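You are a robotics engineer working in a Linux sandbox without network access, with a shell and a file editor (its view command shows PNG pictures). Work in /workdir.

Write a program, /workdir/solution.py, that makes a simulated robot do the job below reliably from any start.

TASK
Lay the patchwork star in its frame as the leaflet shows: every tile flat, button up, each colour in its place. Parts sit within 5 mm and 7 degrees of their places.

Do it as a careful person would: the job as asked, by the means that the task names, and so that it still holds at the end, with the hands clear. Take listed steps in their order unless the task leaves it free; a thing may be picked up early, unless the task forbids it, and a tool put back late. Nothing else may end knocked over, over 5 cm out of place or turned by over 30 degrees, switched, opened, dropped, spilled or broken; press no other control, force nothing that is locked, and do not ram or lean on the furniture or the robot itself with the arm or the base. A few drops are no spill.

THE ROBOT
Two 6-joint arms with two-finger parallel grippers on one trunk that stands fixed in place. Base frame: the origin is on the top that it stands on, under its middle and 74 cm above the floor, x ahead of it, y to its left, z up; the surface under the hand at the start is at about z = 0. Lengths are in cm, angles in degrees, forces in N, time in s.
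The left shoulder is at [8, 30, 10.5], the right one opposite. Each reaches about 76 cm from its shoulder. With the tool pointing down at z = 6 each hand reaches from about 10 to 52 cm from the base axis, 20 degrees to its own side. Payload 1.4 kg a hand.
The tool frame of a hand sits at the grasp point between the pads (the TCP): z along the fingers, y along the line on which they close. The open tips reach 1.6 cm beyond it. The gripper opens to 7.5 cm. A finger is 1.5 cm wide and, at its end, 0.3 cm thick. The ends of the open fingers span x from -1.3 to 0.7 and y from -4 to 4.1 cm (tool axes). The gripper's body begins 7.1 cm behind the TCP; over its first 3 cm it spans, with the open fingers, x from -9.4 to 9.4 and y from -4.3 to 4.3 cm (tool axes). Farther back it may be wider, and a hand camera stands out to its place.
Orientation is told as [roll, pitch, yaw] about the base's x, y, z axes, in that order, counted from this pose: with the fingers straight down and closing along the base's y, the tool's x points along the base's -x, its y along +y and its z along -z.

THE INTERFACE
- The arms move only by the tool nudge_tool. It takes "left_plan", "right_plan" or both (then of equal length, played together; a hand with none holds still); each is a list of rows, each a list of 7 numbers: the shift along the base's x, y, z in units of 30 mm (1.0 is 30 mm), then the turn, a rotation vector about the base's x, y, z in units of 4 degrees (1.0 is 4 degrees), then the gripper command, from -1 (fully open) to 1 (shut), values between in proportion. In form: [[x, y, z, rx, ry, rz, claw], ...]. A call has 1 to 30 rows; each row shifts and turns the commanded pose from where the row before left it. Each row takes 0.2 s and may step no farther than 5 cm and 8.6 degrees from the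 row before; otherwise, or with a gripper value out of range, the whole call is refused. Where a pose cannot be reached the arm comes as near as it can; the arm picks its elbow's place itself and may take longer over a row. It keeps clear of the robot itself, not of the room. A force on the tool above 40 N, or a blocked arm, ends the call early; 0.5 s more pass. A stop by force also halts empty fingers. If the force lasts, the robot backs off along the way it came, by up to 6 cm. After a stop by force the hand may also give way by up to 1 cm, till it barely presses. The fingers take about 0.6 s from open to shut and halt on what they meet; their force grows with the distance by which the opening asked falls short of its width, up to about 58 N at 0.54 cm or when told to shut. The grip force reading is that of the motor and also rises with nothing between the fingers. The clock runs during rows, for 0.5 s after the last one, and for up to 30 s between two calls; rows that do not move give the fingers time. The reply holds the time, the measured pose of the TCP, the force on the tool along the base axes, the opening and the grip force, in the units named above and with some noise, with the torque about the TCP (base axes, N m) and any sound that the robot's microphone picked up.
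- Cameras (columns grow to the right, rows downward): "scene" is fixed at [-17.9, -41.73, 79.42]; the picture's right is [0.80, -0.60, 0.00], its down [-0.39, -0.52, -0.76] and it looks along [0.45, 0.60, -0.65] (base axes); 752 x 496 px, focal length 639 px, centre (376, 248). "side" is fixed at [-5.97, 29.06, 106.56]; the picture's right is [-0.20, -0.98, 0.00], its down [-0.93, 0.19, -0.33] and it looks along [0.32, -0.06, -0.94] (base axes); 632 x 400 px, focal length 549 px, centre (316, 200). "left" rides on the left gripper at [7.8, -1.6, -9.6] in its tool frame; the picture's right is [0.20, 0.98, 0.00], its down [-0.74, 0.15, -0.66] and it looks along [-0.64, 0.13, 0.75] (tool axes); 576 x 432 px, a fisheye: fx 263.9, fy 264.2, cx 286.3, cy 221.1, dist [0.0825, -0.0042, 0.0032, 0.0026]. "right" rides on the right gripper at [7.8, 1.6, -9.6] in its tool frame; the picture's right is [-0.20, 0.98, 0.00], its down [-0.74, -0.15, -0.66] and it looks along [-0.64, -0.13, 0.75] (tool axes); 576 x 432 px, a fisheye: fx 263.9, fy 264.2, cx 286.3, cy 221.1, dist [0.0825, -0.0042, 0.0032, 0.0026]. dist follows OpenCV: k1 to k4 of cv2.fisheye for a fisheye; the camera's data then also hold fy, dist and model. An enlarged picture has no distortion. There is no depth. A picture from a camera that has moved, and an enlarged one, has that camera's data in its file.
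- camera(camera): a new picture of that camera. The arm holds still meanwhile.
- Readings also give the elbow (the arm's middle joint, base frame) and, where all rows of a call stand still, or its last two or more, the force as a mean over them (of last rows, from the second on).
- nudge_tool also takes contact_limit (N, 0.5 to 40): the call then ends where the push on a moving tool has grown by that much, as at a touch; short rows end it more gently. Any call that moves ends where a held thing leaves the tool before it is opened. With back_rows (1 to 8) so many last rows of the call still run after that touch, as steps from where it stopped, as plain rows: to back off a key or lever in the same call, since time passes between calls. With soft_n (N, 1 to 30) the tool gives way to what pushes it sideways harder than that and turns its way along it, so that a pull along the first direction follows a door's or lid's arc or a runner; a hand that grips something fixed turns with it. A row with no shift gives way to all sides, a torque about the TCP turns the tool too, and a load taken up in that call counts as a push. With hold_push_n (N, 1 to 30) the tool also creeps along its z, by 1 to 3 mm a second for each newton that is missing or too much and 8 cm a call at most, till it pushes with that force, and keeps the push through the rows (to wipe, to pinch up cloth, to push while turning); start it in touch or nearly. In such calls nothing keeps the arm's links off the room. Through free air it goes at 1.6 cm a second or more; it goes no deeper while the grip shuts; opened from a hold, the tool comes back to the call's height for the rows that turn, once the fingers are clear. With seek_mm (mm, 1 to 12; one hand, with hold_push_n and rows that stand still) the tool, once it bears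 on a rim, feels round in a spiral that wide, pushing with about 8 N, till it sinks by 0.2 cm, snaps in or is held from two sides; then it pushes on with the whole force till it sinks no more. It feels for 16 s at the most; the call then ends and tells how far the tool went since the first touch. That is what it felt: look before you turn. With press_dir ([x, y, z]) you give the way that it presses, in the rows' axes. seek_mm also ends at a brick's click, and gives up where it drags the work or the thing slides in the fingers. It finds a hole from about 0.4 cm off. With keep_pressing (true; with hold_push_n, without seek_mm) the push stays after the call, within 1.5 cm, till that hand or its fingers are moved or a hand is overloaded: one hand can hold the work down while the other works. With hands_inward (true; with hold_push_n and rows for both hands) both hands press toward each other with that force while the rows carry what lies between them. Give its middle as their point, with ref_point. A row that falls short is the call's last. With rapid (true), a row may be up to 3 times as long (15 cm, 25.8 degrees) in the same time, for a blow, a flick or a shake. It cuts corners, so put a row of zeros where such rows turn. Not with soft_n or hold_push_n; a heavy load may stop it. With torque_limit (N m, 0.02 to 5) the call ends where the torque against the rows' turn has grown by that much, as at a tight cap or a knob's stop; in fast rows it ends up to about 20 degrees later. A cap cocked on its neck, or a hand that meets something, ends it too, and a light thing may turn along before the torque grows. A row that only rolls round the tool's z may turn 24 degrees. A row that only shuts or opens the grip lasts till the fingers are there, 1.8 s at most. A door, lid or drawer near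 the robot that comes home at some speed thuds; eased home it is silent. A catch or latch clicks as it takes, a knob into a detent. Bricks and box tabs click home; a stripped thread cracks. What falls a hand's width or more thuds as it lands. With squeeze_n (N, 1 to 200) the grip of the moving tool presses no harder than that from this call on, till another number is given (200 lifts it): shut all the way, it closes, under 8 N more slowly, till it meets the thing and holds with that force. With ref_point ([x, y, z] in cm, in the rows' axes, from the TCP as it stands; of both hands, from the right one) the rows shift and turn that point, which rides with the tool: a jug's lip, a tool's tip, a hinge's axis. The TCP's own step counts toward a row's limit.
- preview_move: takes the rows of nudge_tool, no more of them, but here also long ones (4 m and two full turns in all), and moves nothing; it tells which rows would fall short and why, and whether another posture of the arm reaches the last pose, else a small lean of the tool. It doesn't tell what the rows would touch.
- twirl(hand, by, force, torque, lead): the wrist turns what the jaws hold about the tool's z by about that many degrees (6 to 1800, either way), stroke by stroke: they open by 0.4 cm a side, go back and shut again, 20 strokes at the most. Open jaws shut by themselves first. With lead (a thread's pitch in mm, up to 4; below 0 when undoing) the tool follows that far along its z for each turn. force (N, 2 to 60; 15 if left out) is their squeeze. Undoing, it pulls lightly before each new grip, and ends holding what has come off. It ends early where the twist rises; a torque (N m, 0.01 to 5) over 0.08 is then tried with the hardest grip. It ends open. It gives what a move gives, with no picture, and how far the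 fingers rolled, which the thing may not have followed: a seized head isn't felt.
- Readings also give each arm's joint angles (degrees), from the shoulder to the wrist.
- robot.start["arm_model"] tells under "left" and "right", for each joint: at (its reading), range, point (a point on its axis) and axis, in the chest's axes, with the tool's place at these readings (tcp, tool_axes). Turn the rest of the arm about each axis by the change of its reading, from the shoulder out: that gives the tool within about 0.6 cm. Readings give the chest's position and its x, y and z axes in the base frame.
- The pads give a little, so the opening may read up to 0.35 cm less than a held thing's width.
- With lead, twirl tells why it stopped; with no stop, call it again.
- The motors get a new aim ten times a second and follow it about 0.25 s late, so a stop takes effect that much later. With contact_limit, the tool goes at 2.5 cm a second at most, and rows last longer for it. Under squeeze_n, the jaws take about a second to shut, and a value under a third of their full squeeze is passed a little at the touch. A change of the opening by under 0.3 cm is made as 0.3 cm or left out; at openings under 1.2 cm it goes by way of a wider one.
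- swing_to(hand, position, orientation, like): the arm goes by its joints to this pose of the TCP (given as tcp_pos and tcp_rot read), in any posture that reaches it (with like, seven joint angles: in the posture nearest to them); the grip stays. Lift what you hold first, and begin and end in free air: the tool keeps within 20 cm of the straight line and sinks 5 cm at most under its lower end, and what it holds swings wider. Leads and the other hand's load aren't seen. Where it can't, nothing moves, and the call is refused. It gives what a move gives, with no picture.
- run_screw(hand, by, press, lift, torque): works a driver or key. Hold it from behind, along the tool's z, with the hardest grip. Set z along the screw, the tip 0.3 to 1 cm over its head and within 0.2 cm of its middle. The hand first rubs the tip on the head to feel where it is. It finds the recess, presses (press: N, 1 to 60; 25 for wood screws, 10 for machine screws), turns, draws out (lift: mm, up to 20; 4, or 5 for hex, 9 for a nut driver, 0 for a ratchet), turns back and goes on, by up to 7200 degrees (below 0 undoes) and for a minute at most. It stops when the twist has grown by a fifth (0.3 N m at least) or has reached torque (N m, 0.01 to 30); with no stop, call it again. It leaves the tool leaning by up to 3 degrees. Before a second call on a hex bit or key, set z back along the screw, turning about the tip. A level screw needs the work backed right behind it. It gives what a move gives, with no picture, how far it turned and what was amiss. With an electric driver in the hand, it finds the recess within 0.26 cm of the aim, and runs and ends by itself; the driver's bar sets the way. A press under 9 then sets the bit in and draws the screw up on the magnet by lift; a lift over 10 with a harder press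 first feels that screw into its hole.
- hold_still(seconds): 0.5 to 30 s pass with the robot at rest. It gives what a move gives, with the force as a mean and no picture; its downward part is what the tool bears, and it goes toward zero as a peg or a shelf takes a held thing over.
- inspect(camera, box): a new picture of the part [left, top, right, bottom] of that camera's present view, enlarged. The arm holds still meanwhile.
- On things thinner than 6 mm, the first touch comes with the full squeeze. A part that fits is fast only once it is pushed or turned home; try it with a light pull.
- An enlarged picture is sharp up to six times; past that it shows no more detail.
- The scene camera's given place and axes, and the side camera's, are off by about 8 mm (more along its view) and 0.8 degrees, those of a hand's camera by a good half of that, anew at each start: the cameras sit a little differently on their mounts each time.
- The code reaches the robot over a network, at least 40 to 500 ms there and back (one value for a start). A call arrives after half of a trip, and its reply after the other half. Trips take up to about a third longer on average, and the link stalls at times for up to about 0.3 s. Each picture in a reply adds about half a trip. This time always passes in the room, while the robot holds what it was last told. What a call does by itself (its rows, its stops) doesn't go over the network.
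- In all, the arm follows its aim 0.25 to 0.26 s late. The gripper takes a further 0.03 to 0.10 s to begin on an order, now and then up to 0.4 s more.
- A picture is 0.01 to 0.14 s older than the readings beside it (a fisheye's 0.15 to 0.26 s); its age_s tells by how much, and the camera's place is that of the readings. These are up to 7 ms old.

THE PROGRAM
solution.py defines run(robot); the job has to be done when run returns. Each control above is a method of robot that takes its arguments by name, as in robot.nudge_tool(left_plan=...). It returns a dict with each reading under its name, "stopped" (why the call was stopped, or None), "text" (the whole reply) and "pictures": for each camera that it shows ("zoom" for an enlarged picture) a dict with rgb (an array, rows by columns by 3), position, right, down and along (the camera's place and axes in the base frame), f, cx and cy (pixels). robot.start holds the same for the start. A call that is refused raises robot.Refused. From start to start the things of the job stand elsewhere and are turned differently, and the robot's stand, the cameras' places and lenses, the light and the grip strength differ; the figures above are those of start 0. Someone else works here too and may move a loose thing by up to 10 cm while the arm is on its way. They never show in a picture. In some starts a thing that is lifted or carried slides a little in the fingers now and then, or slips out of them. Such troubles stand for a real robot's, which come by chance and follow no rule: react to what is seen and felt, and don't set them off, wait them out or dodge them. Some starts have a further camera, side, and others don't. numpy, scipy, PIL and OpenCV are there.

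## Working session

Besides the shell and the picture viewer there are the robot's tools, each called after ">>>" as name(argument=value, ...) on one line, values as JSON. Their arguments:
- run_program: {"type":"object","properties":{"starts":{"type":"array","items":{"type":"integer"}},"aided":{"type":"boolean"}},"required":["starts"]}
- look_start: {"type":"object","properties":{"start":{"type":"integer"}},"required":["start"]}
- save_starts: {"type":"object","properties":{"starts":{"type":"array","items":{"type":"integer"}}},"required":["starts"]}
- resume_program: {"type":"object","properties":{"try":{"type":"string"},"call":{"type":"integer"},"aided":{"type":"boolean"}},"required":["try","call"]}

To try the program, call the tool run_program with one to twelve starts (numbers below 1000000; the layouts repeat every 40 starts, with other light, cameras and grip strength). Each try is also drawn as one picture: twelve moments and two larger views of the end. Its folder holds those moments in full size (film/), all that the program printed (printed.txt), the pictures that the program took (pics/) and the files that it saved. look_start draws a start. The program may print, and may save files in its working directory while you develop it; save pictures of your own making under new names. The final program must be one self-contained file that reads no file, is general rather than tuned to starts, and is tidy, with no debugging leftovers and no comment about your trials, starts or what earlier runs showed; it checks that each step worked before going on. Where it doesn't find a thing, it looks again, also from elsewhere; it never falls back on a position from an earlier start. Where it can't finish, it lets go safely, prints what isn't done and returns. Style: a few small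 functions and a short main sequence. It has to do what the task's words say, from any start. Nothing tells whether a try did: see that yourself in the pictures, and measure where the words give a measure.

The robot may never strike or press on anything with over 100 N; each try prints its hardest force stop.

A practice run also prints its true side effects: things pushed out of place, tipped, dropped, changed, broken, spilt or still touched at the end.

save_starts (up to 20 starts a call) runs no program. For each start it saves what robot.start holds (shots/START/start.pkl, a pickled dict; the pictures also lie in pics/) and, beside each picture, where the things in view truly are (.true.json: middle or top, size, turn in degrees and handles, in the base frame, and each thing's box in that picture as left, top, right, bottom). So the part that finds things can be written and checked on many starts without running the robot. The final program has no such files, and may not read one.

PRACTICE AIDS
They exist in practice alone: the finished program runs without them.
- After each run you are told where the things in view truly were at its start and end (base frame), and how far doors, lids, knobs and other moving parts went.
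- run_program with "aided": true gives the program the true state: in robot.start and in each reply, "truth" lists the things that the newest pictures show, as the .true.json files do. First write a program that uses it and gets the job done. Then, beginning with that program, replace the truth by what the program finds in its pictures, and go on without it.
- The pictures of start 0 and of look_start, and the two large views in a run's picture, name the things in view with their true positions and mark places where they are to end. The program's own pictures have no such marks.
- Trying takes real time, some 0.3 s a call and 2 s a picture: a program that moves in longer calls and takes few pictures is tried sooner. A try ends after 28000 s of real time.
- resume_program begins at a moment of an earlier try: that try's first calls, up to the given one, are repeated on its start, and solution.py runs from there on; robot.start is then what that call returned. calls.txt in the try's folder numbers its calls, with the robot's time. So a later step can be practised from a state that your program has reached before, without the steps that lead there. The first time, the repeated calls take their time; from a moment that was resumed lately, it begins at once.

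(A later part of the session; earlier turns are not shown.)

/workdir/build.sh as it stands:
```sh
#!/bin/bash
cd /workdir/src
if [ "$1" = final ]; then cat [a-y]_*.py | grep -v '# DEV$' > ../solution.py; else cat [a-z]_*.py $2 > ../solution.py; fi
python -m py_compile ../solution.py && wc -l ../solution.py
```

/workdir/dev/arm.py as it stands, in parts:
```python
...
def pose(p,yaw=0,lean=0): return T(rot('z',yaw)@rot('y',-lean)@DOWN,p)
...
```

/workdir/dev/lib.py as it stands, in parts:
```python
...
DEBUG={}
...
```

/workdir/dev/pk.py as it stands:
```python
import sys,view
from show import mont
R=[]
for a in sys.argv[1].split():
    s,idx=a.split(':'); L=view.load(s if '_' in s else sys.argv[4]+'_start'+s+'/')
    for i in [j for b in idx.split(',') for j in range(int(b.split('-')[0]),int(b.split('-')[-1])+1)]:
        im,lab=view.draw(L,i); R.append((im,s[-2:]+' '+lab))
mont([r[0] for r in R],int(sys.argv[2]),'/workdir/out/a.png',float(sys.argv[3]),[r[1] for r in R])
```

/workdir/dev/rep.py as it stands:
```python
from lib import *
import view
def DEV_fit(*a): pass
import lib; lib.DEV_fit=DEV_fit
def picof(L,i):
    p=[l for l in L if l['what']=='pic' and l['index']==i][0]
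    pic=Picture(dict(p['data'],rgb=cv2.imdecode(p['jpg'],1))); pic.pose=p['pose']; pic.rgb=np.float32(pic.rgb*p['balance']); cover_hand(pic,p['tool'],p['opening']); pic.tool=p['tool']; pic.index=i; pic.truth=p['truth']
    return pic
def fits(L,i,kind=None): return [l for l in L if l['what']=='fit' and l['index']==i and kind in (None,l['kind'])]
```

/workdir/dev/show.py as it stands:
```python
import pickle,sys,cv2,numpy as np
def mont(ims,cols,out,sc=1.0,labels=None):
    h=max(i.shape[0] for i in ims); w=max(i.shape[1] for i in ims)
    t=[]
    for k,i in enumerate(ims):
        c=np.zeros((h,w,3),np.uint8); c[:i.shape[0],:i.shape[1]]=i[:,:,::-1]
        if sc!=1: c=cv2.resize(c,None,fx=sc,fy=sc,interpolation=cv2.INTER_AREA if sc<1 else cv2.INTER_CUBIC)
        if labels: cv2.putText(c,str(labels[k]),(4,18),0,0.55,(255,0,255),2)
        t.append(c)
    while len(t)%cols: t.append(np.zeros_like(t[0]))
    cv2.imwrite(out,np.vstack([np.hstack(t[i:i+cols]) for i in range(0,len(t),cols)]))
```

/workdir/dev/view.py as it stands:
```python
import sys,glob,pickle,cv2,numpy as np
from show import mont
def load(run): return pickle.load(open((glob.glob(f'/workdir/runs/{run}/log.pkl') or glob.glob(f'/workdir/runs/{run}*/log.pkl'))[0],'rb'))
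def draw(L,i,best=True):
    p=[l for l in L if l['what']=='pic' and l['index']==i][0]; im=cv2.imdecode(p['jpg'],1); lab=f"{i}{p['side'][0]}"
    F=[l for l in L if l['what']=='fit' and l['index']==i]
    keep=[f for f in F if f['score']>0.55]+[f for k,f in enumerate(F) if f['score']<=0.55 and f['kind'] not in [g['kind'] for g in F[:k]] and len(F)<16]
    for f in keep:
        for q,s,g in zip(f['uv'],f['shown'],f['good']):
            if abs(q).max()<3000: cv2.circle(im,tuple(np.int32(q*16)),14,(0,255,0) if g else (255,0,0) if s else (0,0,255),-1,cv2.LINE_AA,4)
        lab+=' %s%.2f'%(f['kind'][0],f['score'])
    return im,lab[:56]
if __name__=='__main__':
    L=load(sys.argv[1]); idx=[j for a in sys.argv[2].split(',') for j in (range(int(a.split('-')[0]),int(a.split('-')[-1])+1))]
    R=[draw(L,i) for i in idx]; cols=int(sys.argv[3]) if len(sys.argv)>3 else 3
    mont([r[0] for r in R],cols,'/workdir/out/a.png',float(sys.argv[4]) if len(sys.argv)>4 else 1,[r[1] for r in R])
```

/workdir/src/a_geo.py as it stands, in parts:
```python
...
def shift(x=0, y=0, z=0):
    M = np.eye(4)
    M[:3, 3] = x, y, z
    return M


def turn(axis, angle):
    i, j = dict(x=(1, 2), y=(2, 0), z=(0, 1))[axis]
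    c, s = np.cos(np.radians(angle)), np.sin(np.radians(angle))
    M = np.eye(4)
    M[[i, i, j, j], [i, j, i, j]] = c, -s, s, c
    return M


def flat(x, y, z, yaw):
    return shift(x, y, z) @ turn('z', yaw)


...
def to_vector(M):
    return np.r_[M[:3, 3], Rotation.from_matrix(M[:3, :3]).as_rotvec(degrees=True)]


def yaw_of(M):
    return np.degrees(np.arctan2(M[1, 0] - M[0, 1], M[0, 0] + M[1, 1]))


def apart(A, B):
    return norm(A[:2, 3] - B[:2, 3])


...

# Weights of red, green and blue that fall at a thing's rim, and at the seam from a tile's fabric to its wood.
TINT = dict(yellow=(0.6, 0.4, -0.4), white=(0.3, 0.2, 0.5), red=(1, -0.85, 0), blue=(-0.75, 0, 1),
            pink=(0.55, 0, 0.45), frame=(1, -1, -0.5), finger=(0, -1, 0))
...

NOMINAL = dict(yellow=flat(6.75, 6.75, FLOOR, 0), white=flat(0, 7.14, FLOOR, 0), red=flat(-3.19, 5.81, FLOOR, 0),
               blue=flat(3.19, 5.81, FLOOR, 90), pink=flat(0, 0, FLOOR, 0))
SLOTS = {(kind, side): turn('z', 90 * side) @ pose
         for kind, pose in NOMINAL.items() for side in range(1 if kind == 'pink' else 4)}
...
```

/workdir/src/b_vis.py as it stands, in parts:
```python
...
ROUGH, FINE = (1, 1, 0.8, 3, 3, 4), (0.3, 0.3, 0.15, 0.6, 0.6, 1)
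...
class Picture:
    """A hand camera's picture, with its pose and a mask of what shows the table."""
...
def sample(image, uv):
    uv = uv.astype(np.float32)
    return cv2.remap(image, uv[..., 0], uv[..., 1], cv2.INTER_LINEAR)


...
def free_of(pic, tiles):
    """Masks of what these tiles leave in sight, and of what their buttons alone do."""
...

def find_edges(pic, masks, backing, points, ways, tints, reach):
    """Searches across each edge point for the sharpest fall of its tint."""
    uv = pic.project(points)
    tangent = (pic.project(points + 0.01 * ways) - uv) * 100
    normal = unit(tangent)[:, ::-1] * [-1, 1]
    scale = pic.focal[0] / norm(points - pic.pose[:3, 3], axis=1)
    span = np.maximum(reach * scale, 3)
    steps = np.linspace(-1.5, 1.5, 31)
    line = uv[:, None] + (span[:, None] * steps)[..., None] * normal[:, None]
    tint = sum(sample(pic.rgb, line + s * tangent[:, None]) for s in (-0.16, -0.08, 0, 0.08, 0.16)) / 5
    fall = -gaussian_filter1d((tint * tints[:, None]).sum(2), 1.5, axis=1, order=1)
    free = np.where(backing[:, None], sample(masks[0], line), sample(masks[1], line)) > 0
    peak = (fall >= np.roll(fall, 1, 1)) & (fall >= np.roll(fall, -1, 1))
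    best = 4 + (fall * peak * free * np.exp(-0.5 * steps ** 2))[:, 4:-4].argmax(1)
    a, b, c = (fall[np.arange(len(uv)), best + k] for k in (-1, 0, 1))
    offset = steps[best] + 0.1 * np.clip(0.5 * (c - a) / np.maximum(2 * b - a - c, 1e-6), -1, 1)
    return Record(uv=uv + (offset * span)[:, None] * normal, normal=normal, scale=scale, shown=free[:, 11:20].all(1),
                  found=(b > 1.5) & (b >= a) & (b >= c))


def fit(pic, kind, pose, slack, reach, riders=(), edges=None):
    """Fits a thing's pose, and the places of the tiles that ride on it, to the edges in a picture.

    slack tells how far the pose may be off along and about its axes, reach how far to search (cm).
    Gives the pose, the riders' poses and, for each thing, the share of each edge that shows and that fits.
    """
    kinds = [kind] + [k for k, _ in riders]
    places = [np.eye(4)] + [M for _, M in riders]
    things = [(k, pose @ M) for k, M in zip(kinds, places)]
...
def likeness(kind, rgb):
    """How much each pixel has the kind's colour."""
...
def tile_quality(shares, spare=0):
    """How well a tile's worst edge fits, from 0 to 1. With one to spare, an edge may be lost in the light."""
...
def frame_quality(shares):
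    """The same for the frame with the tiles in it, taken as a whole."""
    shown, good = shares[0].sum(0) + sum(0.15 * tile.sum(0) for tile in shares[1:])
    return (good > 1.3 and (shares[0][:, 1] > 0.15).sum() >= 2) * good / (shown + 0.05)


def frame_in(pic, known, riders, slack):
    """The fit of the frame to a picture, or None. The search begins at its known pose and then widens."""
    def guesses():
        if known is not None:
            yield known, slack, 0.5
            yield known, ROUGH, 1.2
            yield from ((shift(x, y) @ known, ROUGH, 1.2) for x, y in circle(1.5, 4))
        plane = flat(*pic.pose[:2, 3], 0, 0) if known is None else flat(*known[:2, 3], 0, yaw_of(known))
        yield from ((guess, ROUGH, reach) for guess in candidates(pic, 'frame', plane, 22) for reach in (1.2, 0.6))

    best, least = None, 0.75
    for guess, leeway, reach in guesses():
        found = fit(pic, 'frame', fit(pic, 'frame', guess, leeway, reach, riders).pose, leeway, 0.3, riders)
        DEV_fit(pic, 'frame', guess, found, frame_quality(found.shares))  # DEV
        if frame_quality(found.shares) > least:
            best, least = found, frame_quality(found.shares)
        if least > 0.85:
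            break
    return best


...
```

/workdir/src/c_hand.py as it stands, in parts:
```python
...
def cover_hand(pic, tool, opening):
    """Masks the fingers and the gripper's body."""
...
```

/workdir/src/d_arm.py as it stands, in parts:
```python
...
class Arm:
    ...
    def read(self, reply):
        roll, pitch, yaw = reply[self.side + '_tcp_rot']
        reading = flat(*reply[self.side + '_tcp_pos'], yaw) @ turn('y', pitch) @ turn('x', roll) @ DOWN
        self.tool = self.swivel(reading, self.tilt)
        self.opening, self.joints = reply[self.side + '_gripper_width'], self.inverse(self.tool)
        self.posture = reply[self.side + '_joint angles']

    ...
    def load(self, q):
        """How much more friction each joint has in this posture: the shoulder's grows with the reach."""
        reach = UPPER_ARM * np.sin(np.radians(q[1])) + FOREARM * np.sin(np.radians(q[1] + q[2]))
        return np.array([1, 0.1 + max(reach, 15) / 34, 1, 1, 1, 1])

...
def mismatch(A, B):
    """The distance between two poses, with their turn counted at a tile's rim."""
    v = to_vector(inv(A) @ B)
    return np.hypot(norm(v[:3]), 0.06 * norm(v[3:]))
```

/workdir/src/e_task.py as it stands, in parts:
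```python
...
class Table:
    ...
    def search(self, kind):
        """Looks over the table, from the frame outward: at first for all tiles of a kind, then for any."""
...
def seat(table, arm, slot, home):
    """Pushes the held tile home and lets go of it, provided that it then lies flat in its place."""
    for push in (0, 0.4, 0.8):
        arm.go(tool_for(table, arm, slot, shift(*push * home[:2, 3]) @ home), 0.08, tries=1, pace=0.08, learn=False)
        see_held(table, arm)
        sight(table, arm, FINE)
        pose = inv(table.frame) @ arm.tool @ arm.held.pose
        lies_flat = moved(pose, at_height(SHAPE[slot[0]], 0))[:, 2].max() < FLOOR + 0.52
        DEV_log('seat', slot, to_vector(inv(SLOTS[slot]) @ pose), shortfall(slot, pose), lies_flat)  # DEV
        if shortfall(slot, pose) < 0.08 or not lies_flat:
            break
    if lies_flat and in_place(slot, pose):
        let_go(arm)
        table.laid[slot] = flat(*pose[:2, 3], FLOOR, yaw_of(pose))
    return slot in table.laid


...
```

```bash
cd /workdir/dev; cat > fb0.py <<'E'
"""Builds a benchmark of frame pictures with the true places of the laid tiles."""
from rep import *
MID=dict(yellow=(0,0),white=(0,-0.385),red=(.91,.91),blue=(.91,.91),pink=(0,0))
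def slot_of(M): return min(SLOTS,key=lambda s:apart(SLOTS[s],M))
out=[]
for f in sorted(glob.glob('/workdir/runs/01[569]_start*/log.pkl')+glob.glob('/workdir/runs/020_start*/log.pkl')):
    run=f.split('/')[-2]; L=view.load(run+'/'); seen=set(); held=None; P={l['index']:l for l in L if l['what']=='pic'}; n=0
    FF={}
    for l in L:
        if l['what']=='fit' and l['kind']=='frame': FF.setdefault(l['index'],[]).append(l)
    for l in L:
        if l['what']!='fit': continue
        i=l['index']
        if l['kind']!='frame':
            if l['score']>.5 and P[i]['data'].get('model')!='fisheye': held=(l['kind'],inv(P[i]['tool'])@l['pose'])
            continue
        if i in seen: continue
        seen.add(i); n+=1
        best=max(FF[i],key=lambda x:x['score'])
        if n<3 or (best['score']>0.9 and l['score']>0.85 and n%4) or not P[i]['truth']: continue
        T=P[i]['truth']; Fr=[t for t in T if t['name'].startswith('patchwork')]
        if not Fr: continue
        Fr=Fr[0]; yaw=Fr['yaw']+90*np.round((yaw_of(best['pose'])-Fr['yaw'])/90); F=flat(*Fr['centre'][:2],0,yaw)
        riders=[];true=[]
        for M in best['riders']:
            s=slot_of(M); c=[(inv(F)@shift(*t['centre']))[:2,3] for t in T if t['name'].startswith(s[0])]
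            mid=(SLOTS[s]@shift(*MID[s[0]]))[:2,3]; c=[x for x in c if norm(x-mid)<1]
            R=shift(*(c[0]-mid))@SLOTS[s] if c else SLOTS[s]
            riders.append((s[0],R)); true.append(bool(c))
        p=dict(P[i]); p.pop('truth')
        out.append(dict(run=run,i=i,p=p,guess=l['guess'],old=best['pose'],oldq=best['score'],riders=riders,true=true,held=held if p['opening']<2 else None))
    print(run,len(out),end='; ',flush=True)
pickle.dump(out,open('/workdir/out/fb.pkl','wb'))
E
timeout 560 python fb0.py; ls -la ../out/fb.pkl
```

```text
016_start19 73; 016_start21 148; 016_start23 231; 016_start26 306; 016_start30 373; 016_start39 445; 016_start47 511; 016_start51 589; 016_start55 667; 016_start62 764; 016_start74 825; 016_start80 897; 019_start10 920; 019_start12 942; 019_start13 966; 019_start14 989; 019_start16 1018; 019_start17 1045; 019_start18 1066; 019_start20 1084; 019_start24 1109; 019_start25 1131; 019_start5 1153; 019_start63 1175; 020_start102 1196; 020_start103 1220; 020_start27 1244; 020_start28 1267; 020_start31 1287; 020_start32 1306; 020_start33 1353; 020_start59 1374; 020_start60 1395; 020_start87 1418; 020_start91 1450; 020_start95 1476; -rw-r--r-- 1 agent agent 220331158 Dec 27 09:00 ../out/fb.pkl
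```

```bash
cd /workdir/dev; cat > fb1.py <<'E'
from rep import *
import lib
from multiprocessing import Pool
D=pickle.load(open('/workdir/out/fb.pkl','rb'))
def picd(d):
    p=d['p']; pic=Picture(dict(p['data'],rgb=cv2.imdecode(p['jpg'],1))); pic.pose=p['pose']; pic.rgb=np.float32(pic.rgb*p['balance']); cover_hand(pic,p['tool'],p['opening'])
    if d['held']: pic.clear=free_of(pic,[(d['held'][0],p['tool']@d['held'][1])])[0]
    return pic
def one(k):
    d=D[k]; pic=picd(d); r=lib.frame_in(pic,d['guess'],d['riders'],FINE if d['held'] and pic.pose[2,3]<16 else ROUGH)
    if r is None: return k,0,np.nan,np.full(6,np.nan),0
    e=[apart(M,R) for M,(_,R),t,s in zip(r.riders,d['riders'],d['true'],r.shares[1:]) if t and tile_quality(s)>.65]
    return k,frame_quality(r.shares),max(e,default=np.nan),to_vector(inv(d['old'])@r.pose),DEBUG['bias']
if __name__=='__main__':
    cv2.setNumThreads(1)
    idx=[k for k,d in enumerate(D) if not d['run'].startswith('016') or k%3==0]
    with Pool(2) as P: R=P.map(one,idx,8)
    pickle.dump(R,open(f'/workdir/out/fb_{sys.argv[1]}.pkl','wb'))
    q=np.array([r[1] for r in R]); e=np.array([r[2] for r in R]); dv=np.array([r[3] for r in R])
    print(len(R),'none',(q==0).sum(),'q pct',np.percentile(q,[1,5,25,50]),'err pct',np.nanpercentile(e,[50,75,90,97,99]),'n>.35',(e>.35).sum(),'dv mean',np.nanmean(dv,0),'sd',np.nanstd(dv,0))
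    print([(D[r[0]]['run'][1:3]+'_'+D[r[0]]['run'][9:],D[r[0]]['i'],round(r[1],2),round(r[2],2)) for r in R if r[1]<.8 or r[2]>.35][:60])
E
OMP_NUM_THREADS=1 OPENBLAS_NUM_THREADS=1 timeout 560 python fb1.py A | sed 's/np.float64//g'
```

```text
878 none 0 q pct [0.82 0.88 0.95 0.97] err pct [0.13 0.17 0.21 0.27 0.33] n>.35 2 dv mean [-0.   -0.01 -0.02  0.01  0.   -0.02] sd [0.05 0.61 0.23 0.38 0.37 0.2 ]
[('16_74', 79, (0.9), (0.36)), ('20_33', 107, (0.8), (0.25)), ('20_33', 108, (0.8), (0.49)), ('20_33', 115, (0.77), (0.29))]
```

```bash
cd /workdir/dev; cat > fb2.py <<'E'
import sys,inspect,lib,numpy as np
src=open('/workdir/src/b_vis.py').read()
a=src.index('def find_edges'); b=src.index('def fit(')
code=src[a:b]
V=sys.argv[1]
expr=dict(
 B="150*likeness('frame',tint)",
 C="100*likeness('frame',tint)+0.3*(tint*tints[:,None]).sum(2)",
 D="100*np.clip(np.log(tint[...,0]+12)-np.log(tint[...,1]+12),-.15,.4)+0.15*(tint*tints[:,None]).sum(2)",
 E="120*(np.log(tint+12)@[1,-.8,-.2])",
 )[V]
code=code.replace("(tint * tints[:, None]).sum(2)",f"np.where((tints==TINT['frame']).all(1)[:,None],{expr},(tint * tints[:, None]).sum(2))")
exec(code,lib.__dict__)
exec(open('fb1.py').read())
E
for v in B C D E; do OMP_NUM_THREADS=1 OPENBLAS_NUM_THREADS=1 timeout 280 python fb2.py $v | sed 's/np.float64//g'; done
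```

```text
878 none 1 q pct [0.9  0.94 0.97 0.98] err pct [0.11 0.14 0.17 0.22 0.24] n>.35 1 dv mean [ 0.01  0.   -0.08 -0.03  0.12 -0.  ] sd [0.06 0.62 0.19 0.33 0.5  0.26]
[('16_21', 17, 0, nan), ('19_24', 112, (0.87), (0.35))]
878 none 0 q pct [0.89 0.94 0.97 0.98] err pct [0.11 0.14 0.17 0.21 0.24] n>.35 0 dv mean [ 0.01  0.   -0.07 -0.02  0.11 -0.01] sd [0.06 0.62 0.23 0.41 0.39 0.2 ]
[]
878 none 1 q pct [0.89 0.94 0.97 0.98] err pct [0.12 0.16 0.19 0.24 0.27] n>.35 0 dv mean [-0.   -0.01 -0.03 -0.02  0.05  0.  ] sd [0.06 0.61 0.19 0.3  0.48 0.24]
[('16_21', 17, 0, nan)]
878 none 0 q pct [0.88 0.94 0.97 0.98] err pct [0.12 0.16 0.19 0.25 0.28] n>.35 0 dv mean [-0.01 -0.   -0.02 -0.02  0.06  0.01] sd [0.06 0.62 0.24 0.32 0.47 0.24]
[('16_21', 17, (0.76), nan)]
```

```bash
cd /workdir; cp -r src src_bak7; python - <<'E'
import re
p='/workdir/src/a_geo.py'; s=open(p).read()
old=s[s.index('# Weights of red, green and blue'):s.index('NOMINAL = ')]
new='''# Weights of red, green, blue and brownness that fall at a thing's rim, and at the seam from a tile's fabric to its wood.
TINT = dict(yellow=(0.6, 0.4, -0.4, 0), white=(0.3, 0.2, 0.5, 0), red=(1, -0.85, 0, 0), blue=(-0.75, 0, 1, 0),
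            pink=(0.55, 0, 0.45, 0), frame=(0.3, -0.3, -0.15, 100), finger=(0, -1, 0, 0))
SEAM_TINT = dict(yellow=(-1.66, 2, -0.34, 0), white=(-1, 0, 1, 0), red=(0, -1.5, 1.5, 0), blue=(-0.5, -0.5, 1, 0),
                 pink=(0, -1.5, 1.5, 0))

'''
open(p,'w').write(s.replace(old,new))
p='/workdir/src/b_vis.py'; s=open(p).read()
old='''    tint = sum(sample(pic.rgb, line + s * tangent[:, None]) for s in (-0.16, -0.08, 0, 0.08, 0.16)) / 5
    fall = -gaussian_filter1d((tint * tints[:, None]).sum(2), 1.5, axis=1, order=1)
'''
new='''    rgb = sum(sample(pic.rgb, line + s * tangent[:, None]) for s in (-0.16, -0.08, 0, 0.08, 0.16)) / 5
    fall = -gaussian_filter1d((np.dstack([rgb, likeness('frame', rgb)]) * tints[:, None]).sum(2), 1.5, axis=1, order=1)
'''
assert old in s
open(p,'w').write(s.replace(old,new))
E
cd dev; OMP_NUM_THREADS=1 OPENBLAS_NUM_THREADS=1 timeout 280 python fb1.py F | sed 's/np.float64//g'; cd ../runs; cat 020_start*/log.txt 019_start*/log.txt | grep " seat " | python -c "
import sys,re,numpy as np
R=[]
for l in sys.stdin:
    k=re.search(r\"'(\w+)'\",l).group(1); v=[float(x) for x in l.split('[')[2].split(']')[0].split()]
    R.append((k,v))
for k in ('yellow','white','red','blue','pink'):
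    a=np.array([v for kk,v in R if kk==k]); print(k,len(a),a.mean(0).round(2),a.std(0).round(2),np.percentile(a[:,2],[5,50,95]))
"; grep -n "STRUCK\|TROUBLE\|REGRIP\|EXTRA" 020_start{91,102,27,59,95}/log.txt | cut -c1-260
```

```text
878 none 0 q pct [0.89 0.94 0.97 0.98] err pct [0.11 0.14 0.17 0.21 0.24] n>.35 0 dv mean [ 0.01  0.   -0.07 -0.02  0.11 -0.01] sd [0.06 0.62 0.23 0.41 0.39 0.2 ]
[]
yellow 167 [-0.06 -0.05 -0.03 -0.33  0.3   0.06] [0.14 0.13 0.13 0.86 0.72 0.4 ] [-0.21  -0.04   0.177]
white 130 [ 0.02 -0.01 -0.04 -0.09  0.18 -0.03] [0.12 0.13 0.16 0.77 1.14 0.34] [-0.26  -0.06   0.211]
red 113 [-0.08  0.05 -0.08 -0.38 -0.19  0.22] [0.13 0.13 0.15 0.61 0.48 0.52] [-0.25 -0.1   0.23]
blue 111 [ 0.03 -0.04 -0.02  0.07  0.31  0.09] [0.12 0.11 0.15 0.72 0.5  0.38] [-0.19 -0.05  0.29]
pink 26 [ 0.06  0.09 -0.03  0.05  0.58  0.28] [0.14 0.07 0.11 0.59 1.34 0.85] [-0.1275 -0.06    0.155 ]
020_start91/log.txt:12:[32 p8 t74] TROUBLE the yellow tile is no longer where it lay
020_start91/log.txt:291:[650 p167 t1183] STRUCK ('white', 0) 0.91 0.37 [-0.17  0.03  0.    0.    0.   -0.01]
020_start91/log.txt:292:[650 p167 t1183] STRUCK ('white', 1) 0.80 0.04 [0.09 0.08 0.   0.   0.   0.09]
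020_start91/log.txt:293:[650 p167 t1183] STRUCK ('blue', 2) 0.94 0.29 [ 0.03 -0.15  0.    0.    0.    0.16]
020_start102/log.txt:56:[205 p32 t308] EXTRA stopped in row 27 (right hand): the arm was blocked (arm near the robot's body); the commanded pose is now the measured one ["stopped in row 27 (right hand):the arm was blocked (arm near the robot's body); the comma
020_start102/log.txt:57:[207 p32 t308] TROUBLE the right arm was held up (stopped in row 27 (right hand): the arm was blocked (arm near the robot's body); the commanded pose is now the measured one)
020_start102/log.txt:59:[457 p33 t326] TROUBLE a yellow tile is out of reach
020_start102/log.txt:153:[829 p86 t1024] STRUCK ('white', 0) 0.93 0.93 [-0.17 -0.29  0.    0.    0.   -0.98]
020_start27/log.txt:126:[350 p73 t502] REGRIP 1.39 True
020_start27/log.txt:175:[564 p101 t711] TROUBLE the red tile is not held by its button
020_start27/log.txt:178:[575 p103 t730] TROUBLE the red tile is no longer where it lay
020_start59/log.txt:236:[493 p135 t888] TROUBLE the blue tile is not under the fingers
020_start95/log.txt:137:[289 p77 t472] EXTRA None ["left hand out of reach, approached as far as the arm can:row 3 (row 3: the arm would meet the robot's body; short by 0.4 cm and 0.0 degrees)"]
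020_start95/log.txt:138:[291 p77 t472] TROUBLE the left arm was held up (None)
```

```bash
cd /workdir/runs; sed -n 282,300p 020_start91/log.txt | cut -c1-200; echo; sed -n 168,186p 020_start27/log.txt | cut -c1-200; cd ../dev; timeout 200 python pk.py "91:166,167,168 27:100,101,102,103 59:134,135" 3 0.8 020
```

```text
[635 p163 t1148] still 0.99
[635 p163 t1148] frame left [33.26 -2.14  0.23 -0.   -0.   -5.49] 0.98 tilt [ 2.71 -0.24]
[640 p164 t1162] held [ 0.05  0.02 -2.88  2.05  7.6  29.84] 0.79
[641 p165 t1162] still 1.00
[641 p165 t1162] frame left [33.15 -2.25  0.23 -0.   -0.   -5.64] 0.96 tilt [2.4  0.02]
[641 p165 t1162] seat ('pink', 0) [ 0.16  0.13  0.03 -0.14  0.42  0.29] -0.00 True
[645 p166 t1169] frame left [33.22 -2.14  0.35  0.    0.   -5.56] 0.99 tilt [ 2.67 -0.07]
[645 p166 t1169] laid y3:0.10 y2:-0.06 y0:0.02 y1:-0.08 w2:-0.02 w0:-0.03 w1:-0.08 w3:0.04 r2:0.06 r1:-0.02 r3:-0.06 r0:-0.11 b3:0.06 b2:-0.09 b1:-0.09 b0:-0.09 p0:-0.00
[650 p167 t1183] frame right [ 32.92  -1.95   0.33   0.    -0.   -10.58] 0.86 tilt [-2.82  1.01]
[650 p167 t1183] STRUCK ('white', 0) 0.91 0.37 [-0.17  0.03  0.    0.    0.   -0.01]
[650 p167 t1183] STRUCK ('white', 1) 0.80 0.04 [0.09 0.08 0.   0.   0.   0.09]
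[650 p167 t1183] STRUCK ('blue', 2) 0.94 0.29 [ 0.03 -0.15  0.    0.    0.    0.16]
[650 p167 t1183] laid y3:0.02 y2:0.05 y0:-0.02 y1:0.04 w2:-0.02 w3:-0.06 r2:0.02 r1:-0.02 r3:-0.11 r0:-0.03 b3:-0.00 b1:0.06 b0:-0.15 p0:-0.00
[651 p168 t1183] examine ('yellow', 3) [ 0.03  0.12 -0.19 -0.53  0.92  0.09] 0.79
[652 p169 t1183] examine ('yellow', 2) [-0.12  0.06 -0.14 -0.27 -0.21  0.09] 1.00
[653 p170 t1183] examine ('yellow', 0) [ 0.23  0.08 -0.19 -0.1   0.32  0.15] 0.52
[654 p171 t1183] examine ('yellow', 1) [ 0.06 -0.1  -0.16  0.37 -0.42  0.09] 1.00
[655 p172 t1183] examine ('white', 2) [ 0.19 -0.    0.07  4.85 -1.55 -0.35] 0.60
[656 p173 t1183] examine ('white', 3) [ 0.04  0.18 -0.13 -0.75  0.17  0.07] 0.96

[546 p98 t684] frame left [24.95 27.64  0.03  0.   -0.   -8.06] 0.96 tilt [-1.54 -1.72]
[546 p98 t684] seat ('red', 2) [ 0.09  0.08 -0.07  0.4   0.23  0.03] -0.04 True
[550 p99 t690] frame left [25.02 27.74  0.05 -0.    0.   -8.  ] 0.97 tilt [-1.41 -1.72]
[550 p99 t690] laid y1:-0.07 y0:-0.02 y2:-0.06 y3:-0.05 w1:-0.02 w3:-0.03 w0:-0.01 w2:-0.05 r3:0.04 r2:-0.04
[551 p99 t690] plan left 1.25 tried 1 lean 0 [33.56 -1.19  0.52 -0.12] [ -4.28   1.25 -10.12]
[554 p100 t695] hover [33.87 -0.08  0.5  -1.31 -0.48 -1.13] 0.96 off 1.15 False
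[559 p101 t702] pregrasp [33.78  0.02  0.51 -1.13 -0.59 -0.91] 0.88 bias 0.02
[564 p101 t711] TROUBLE the red tile is not held by its button
[570 p102 t720] lookout left [23.    0.56] [-64.88 -35.1 ] True
[572 p102 t726] plan left 1.51 tried 1 lean 0 [ 25.78  -6.57   0.7  -96.36] [-10.81   1.47 -88.52]
[575 p103 t730] TROUBLE the red tile is no longer where it lay
[580 p104 t741] lookout left [23.    0.56] [-56.35  36.37] True
[582 p104 t748] plan left 0.29 tried 1 lean 0 [ 27.62   0.81   0.61 -96.69] [-11.36   1.2   15.58]
[585 p105 t751] hover [ 28.05   1.11   0.46  -0.57  -0.78 -96.74] 0.80 off 0.52 False
[590 p106 t758] pregrasp [ 27.9    1.08   0.43  -0.27  -0.9  -96.84] 0.68 bias -0.00
[597 p107 t772] held [  0.17   0.08  -2.7   -0.44  -0.41 -60.62] 0.62
[598 p108 t772] still 1.00
[598 p108 t772] frame left [23.98 27.37  0.01 -0.    0.   -7.81] 0.96 tilt [-1.58 -2.05]
[601 p109 t776] still 1.00
```

View /workdir/out/a.png

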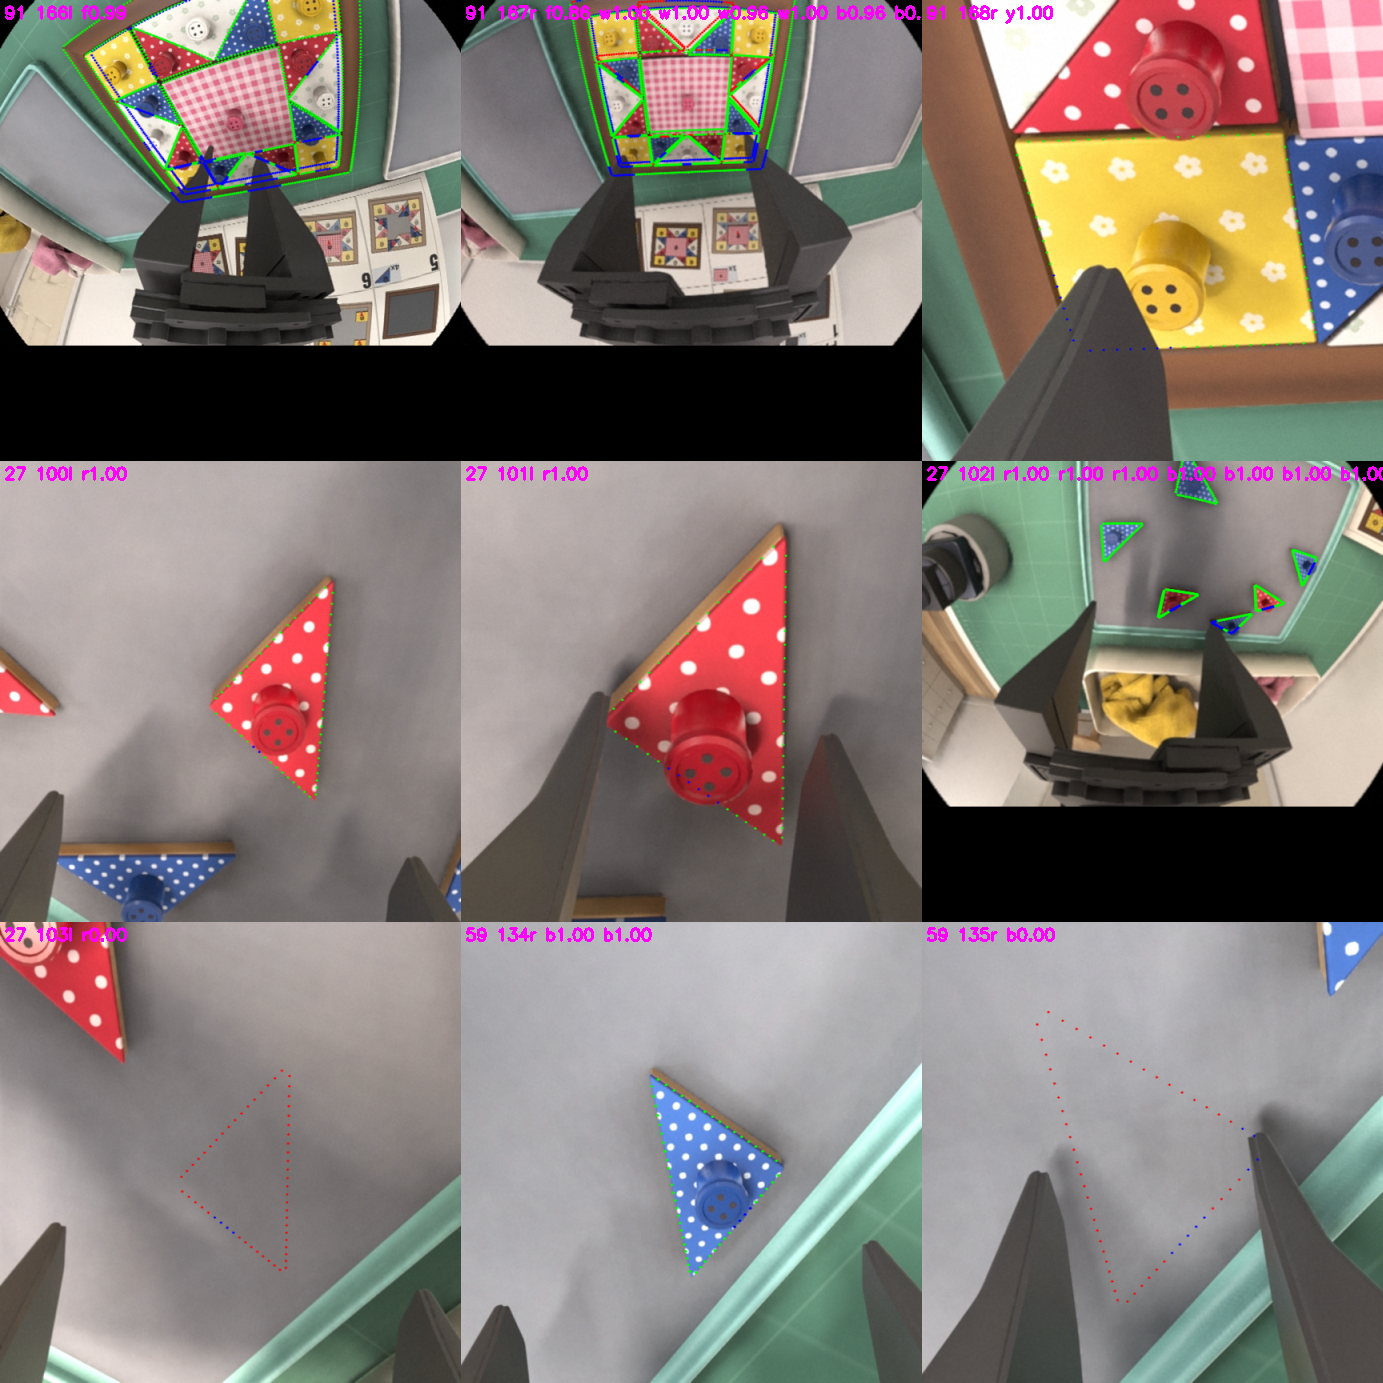

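```bash
cd /workdir; sed -i 's/        if least > 0.85:/        if least > 0.9:/; ' src/b_vis.py; sed -i 's/< FLOOR + 0.52/< FLOOR + 0.55/' src/e_task.py; cd dev; cat > fb3.py <<'E'
exec(open('fb1.py').read().split("if __name__")[0])
def wrong(k):
    d=D[k]; pic=picd(d); rs=np.random.default_rng(k); a=rs.uniform(0,6.28); r=rs.uniform(1,6)
    g=shift(r*np.cos(a),r*np.sin(a))@d['old']@turn('z',rs.normal(0,5))
    f=fit(pic,'frame',fit(pic,'frame',g,ROUGH,1.2,d['riders']).pose,ROUGH,.3,d['riders'])
    r2=lib.frame_in(pic,g,d['riders'],ROUGH) if k%4==0 else False
    return k,frame_quality(f.shares),mismatch(f.pose,d['old']),len(d['riders']),(np.nan if r2 is False else -1 if r2 is None else mismatch(r2.pose,d['old']))
if __name__=='__main__':
    cv2.setNumThreads(1)
    with Pool(2) as P: R=np.array(P.map(wrong,[k for k,d in enumerate(D) if not d['run'].startswith('016') and d['oldq']>.9],8))
    w=R[R[:,2]>.5]; print(len(R),len(w),'wrong q pct',np.percentile(w[:,1],[50,90,97,100])); print(w[w[:,1]>.75])
    f=R[~np.isnan(R[:,4])]; print('full',len(f),'none',(f[:,4]<0).sum(),'wrong',f[f[:,4]>.5])
E
OMP_NUM_THREADS=1 OPENBLAS_NUM_THREADS=1 timeout 560 python fb3.py
```

```text
487 409 wrong q pct [0.   0.51 0.61 0.77]
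[[ 898.      0.75    1.89    0.       nan]
 [ 921.      0.77    1.42    0.       nan]
 [1085.      0.77    2.12    1.       nan]]
full 118 none 1 wrong []
```

```bash
cd /workdir; sed -i 's/    best, least = None, 0.75/    best, least = None, 0.78/' src/b_vis.py; ./build.sh dev; cd dev; timeout 300 python mock.py 3 | tail -5
```

```text
1234 ../solution.py
The star is laid.
real 104 cpu 119 sim 983.7000000000436 {'preview_move': (109, 0), 'nudge_tool': (338, 5), 'camera': (89, 8), 'inspect': (108, 11)} from 09:19:21
verdict [0.08 0.41]
```

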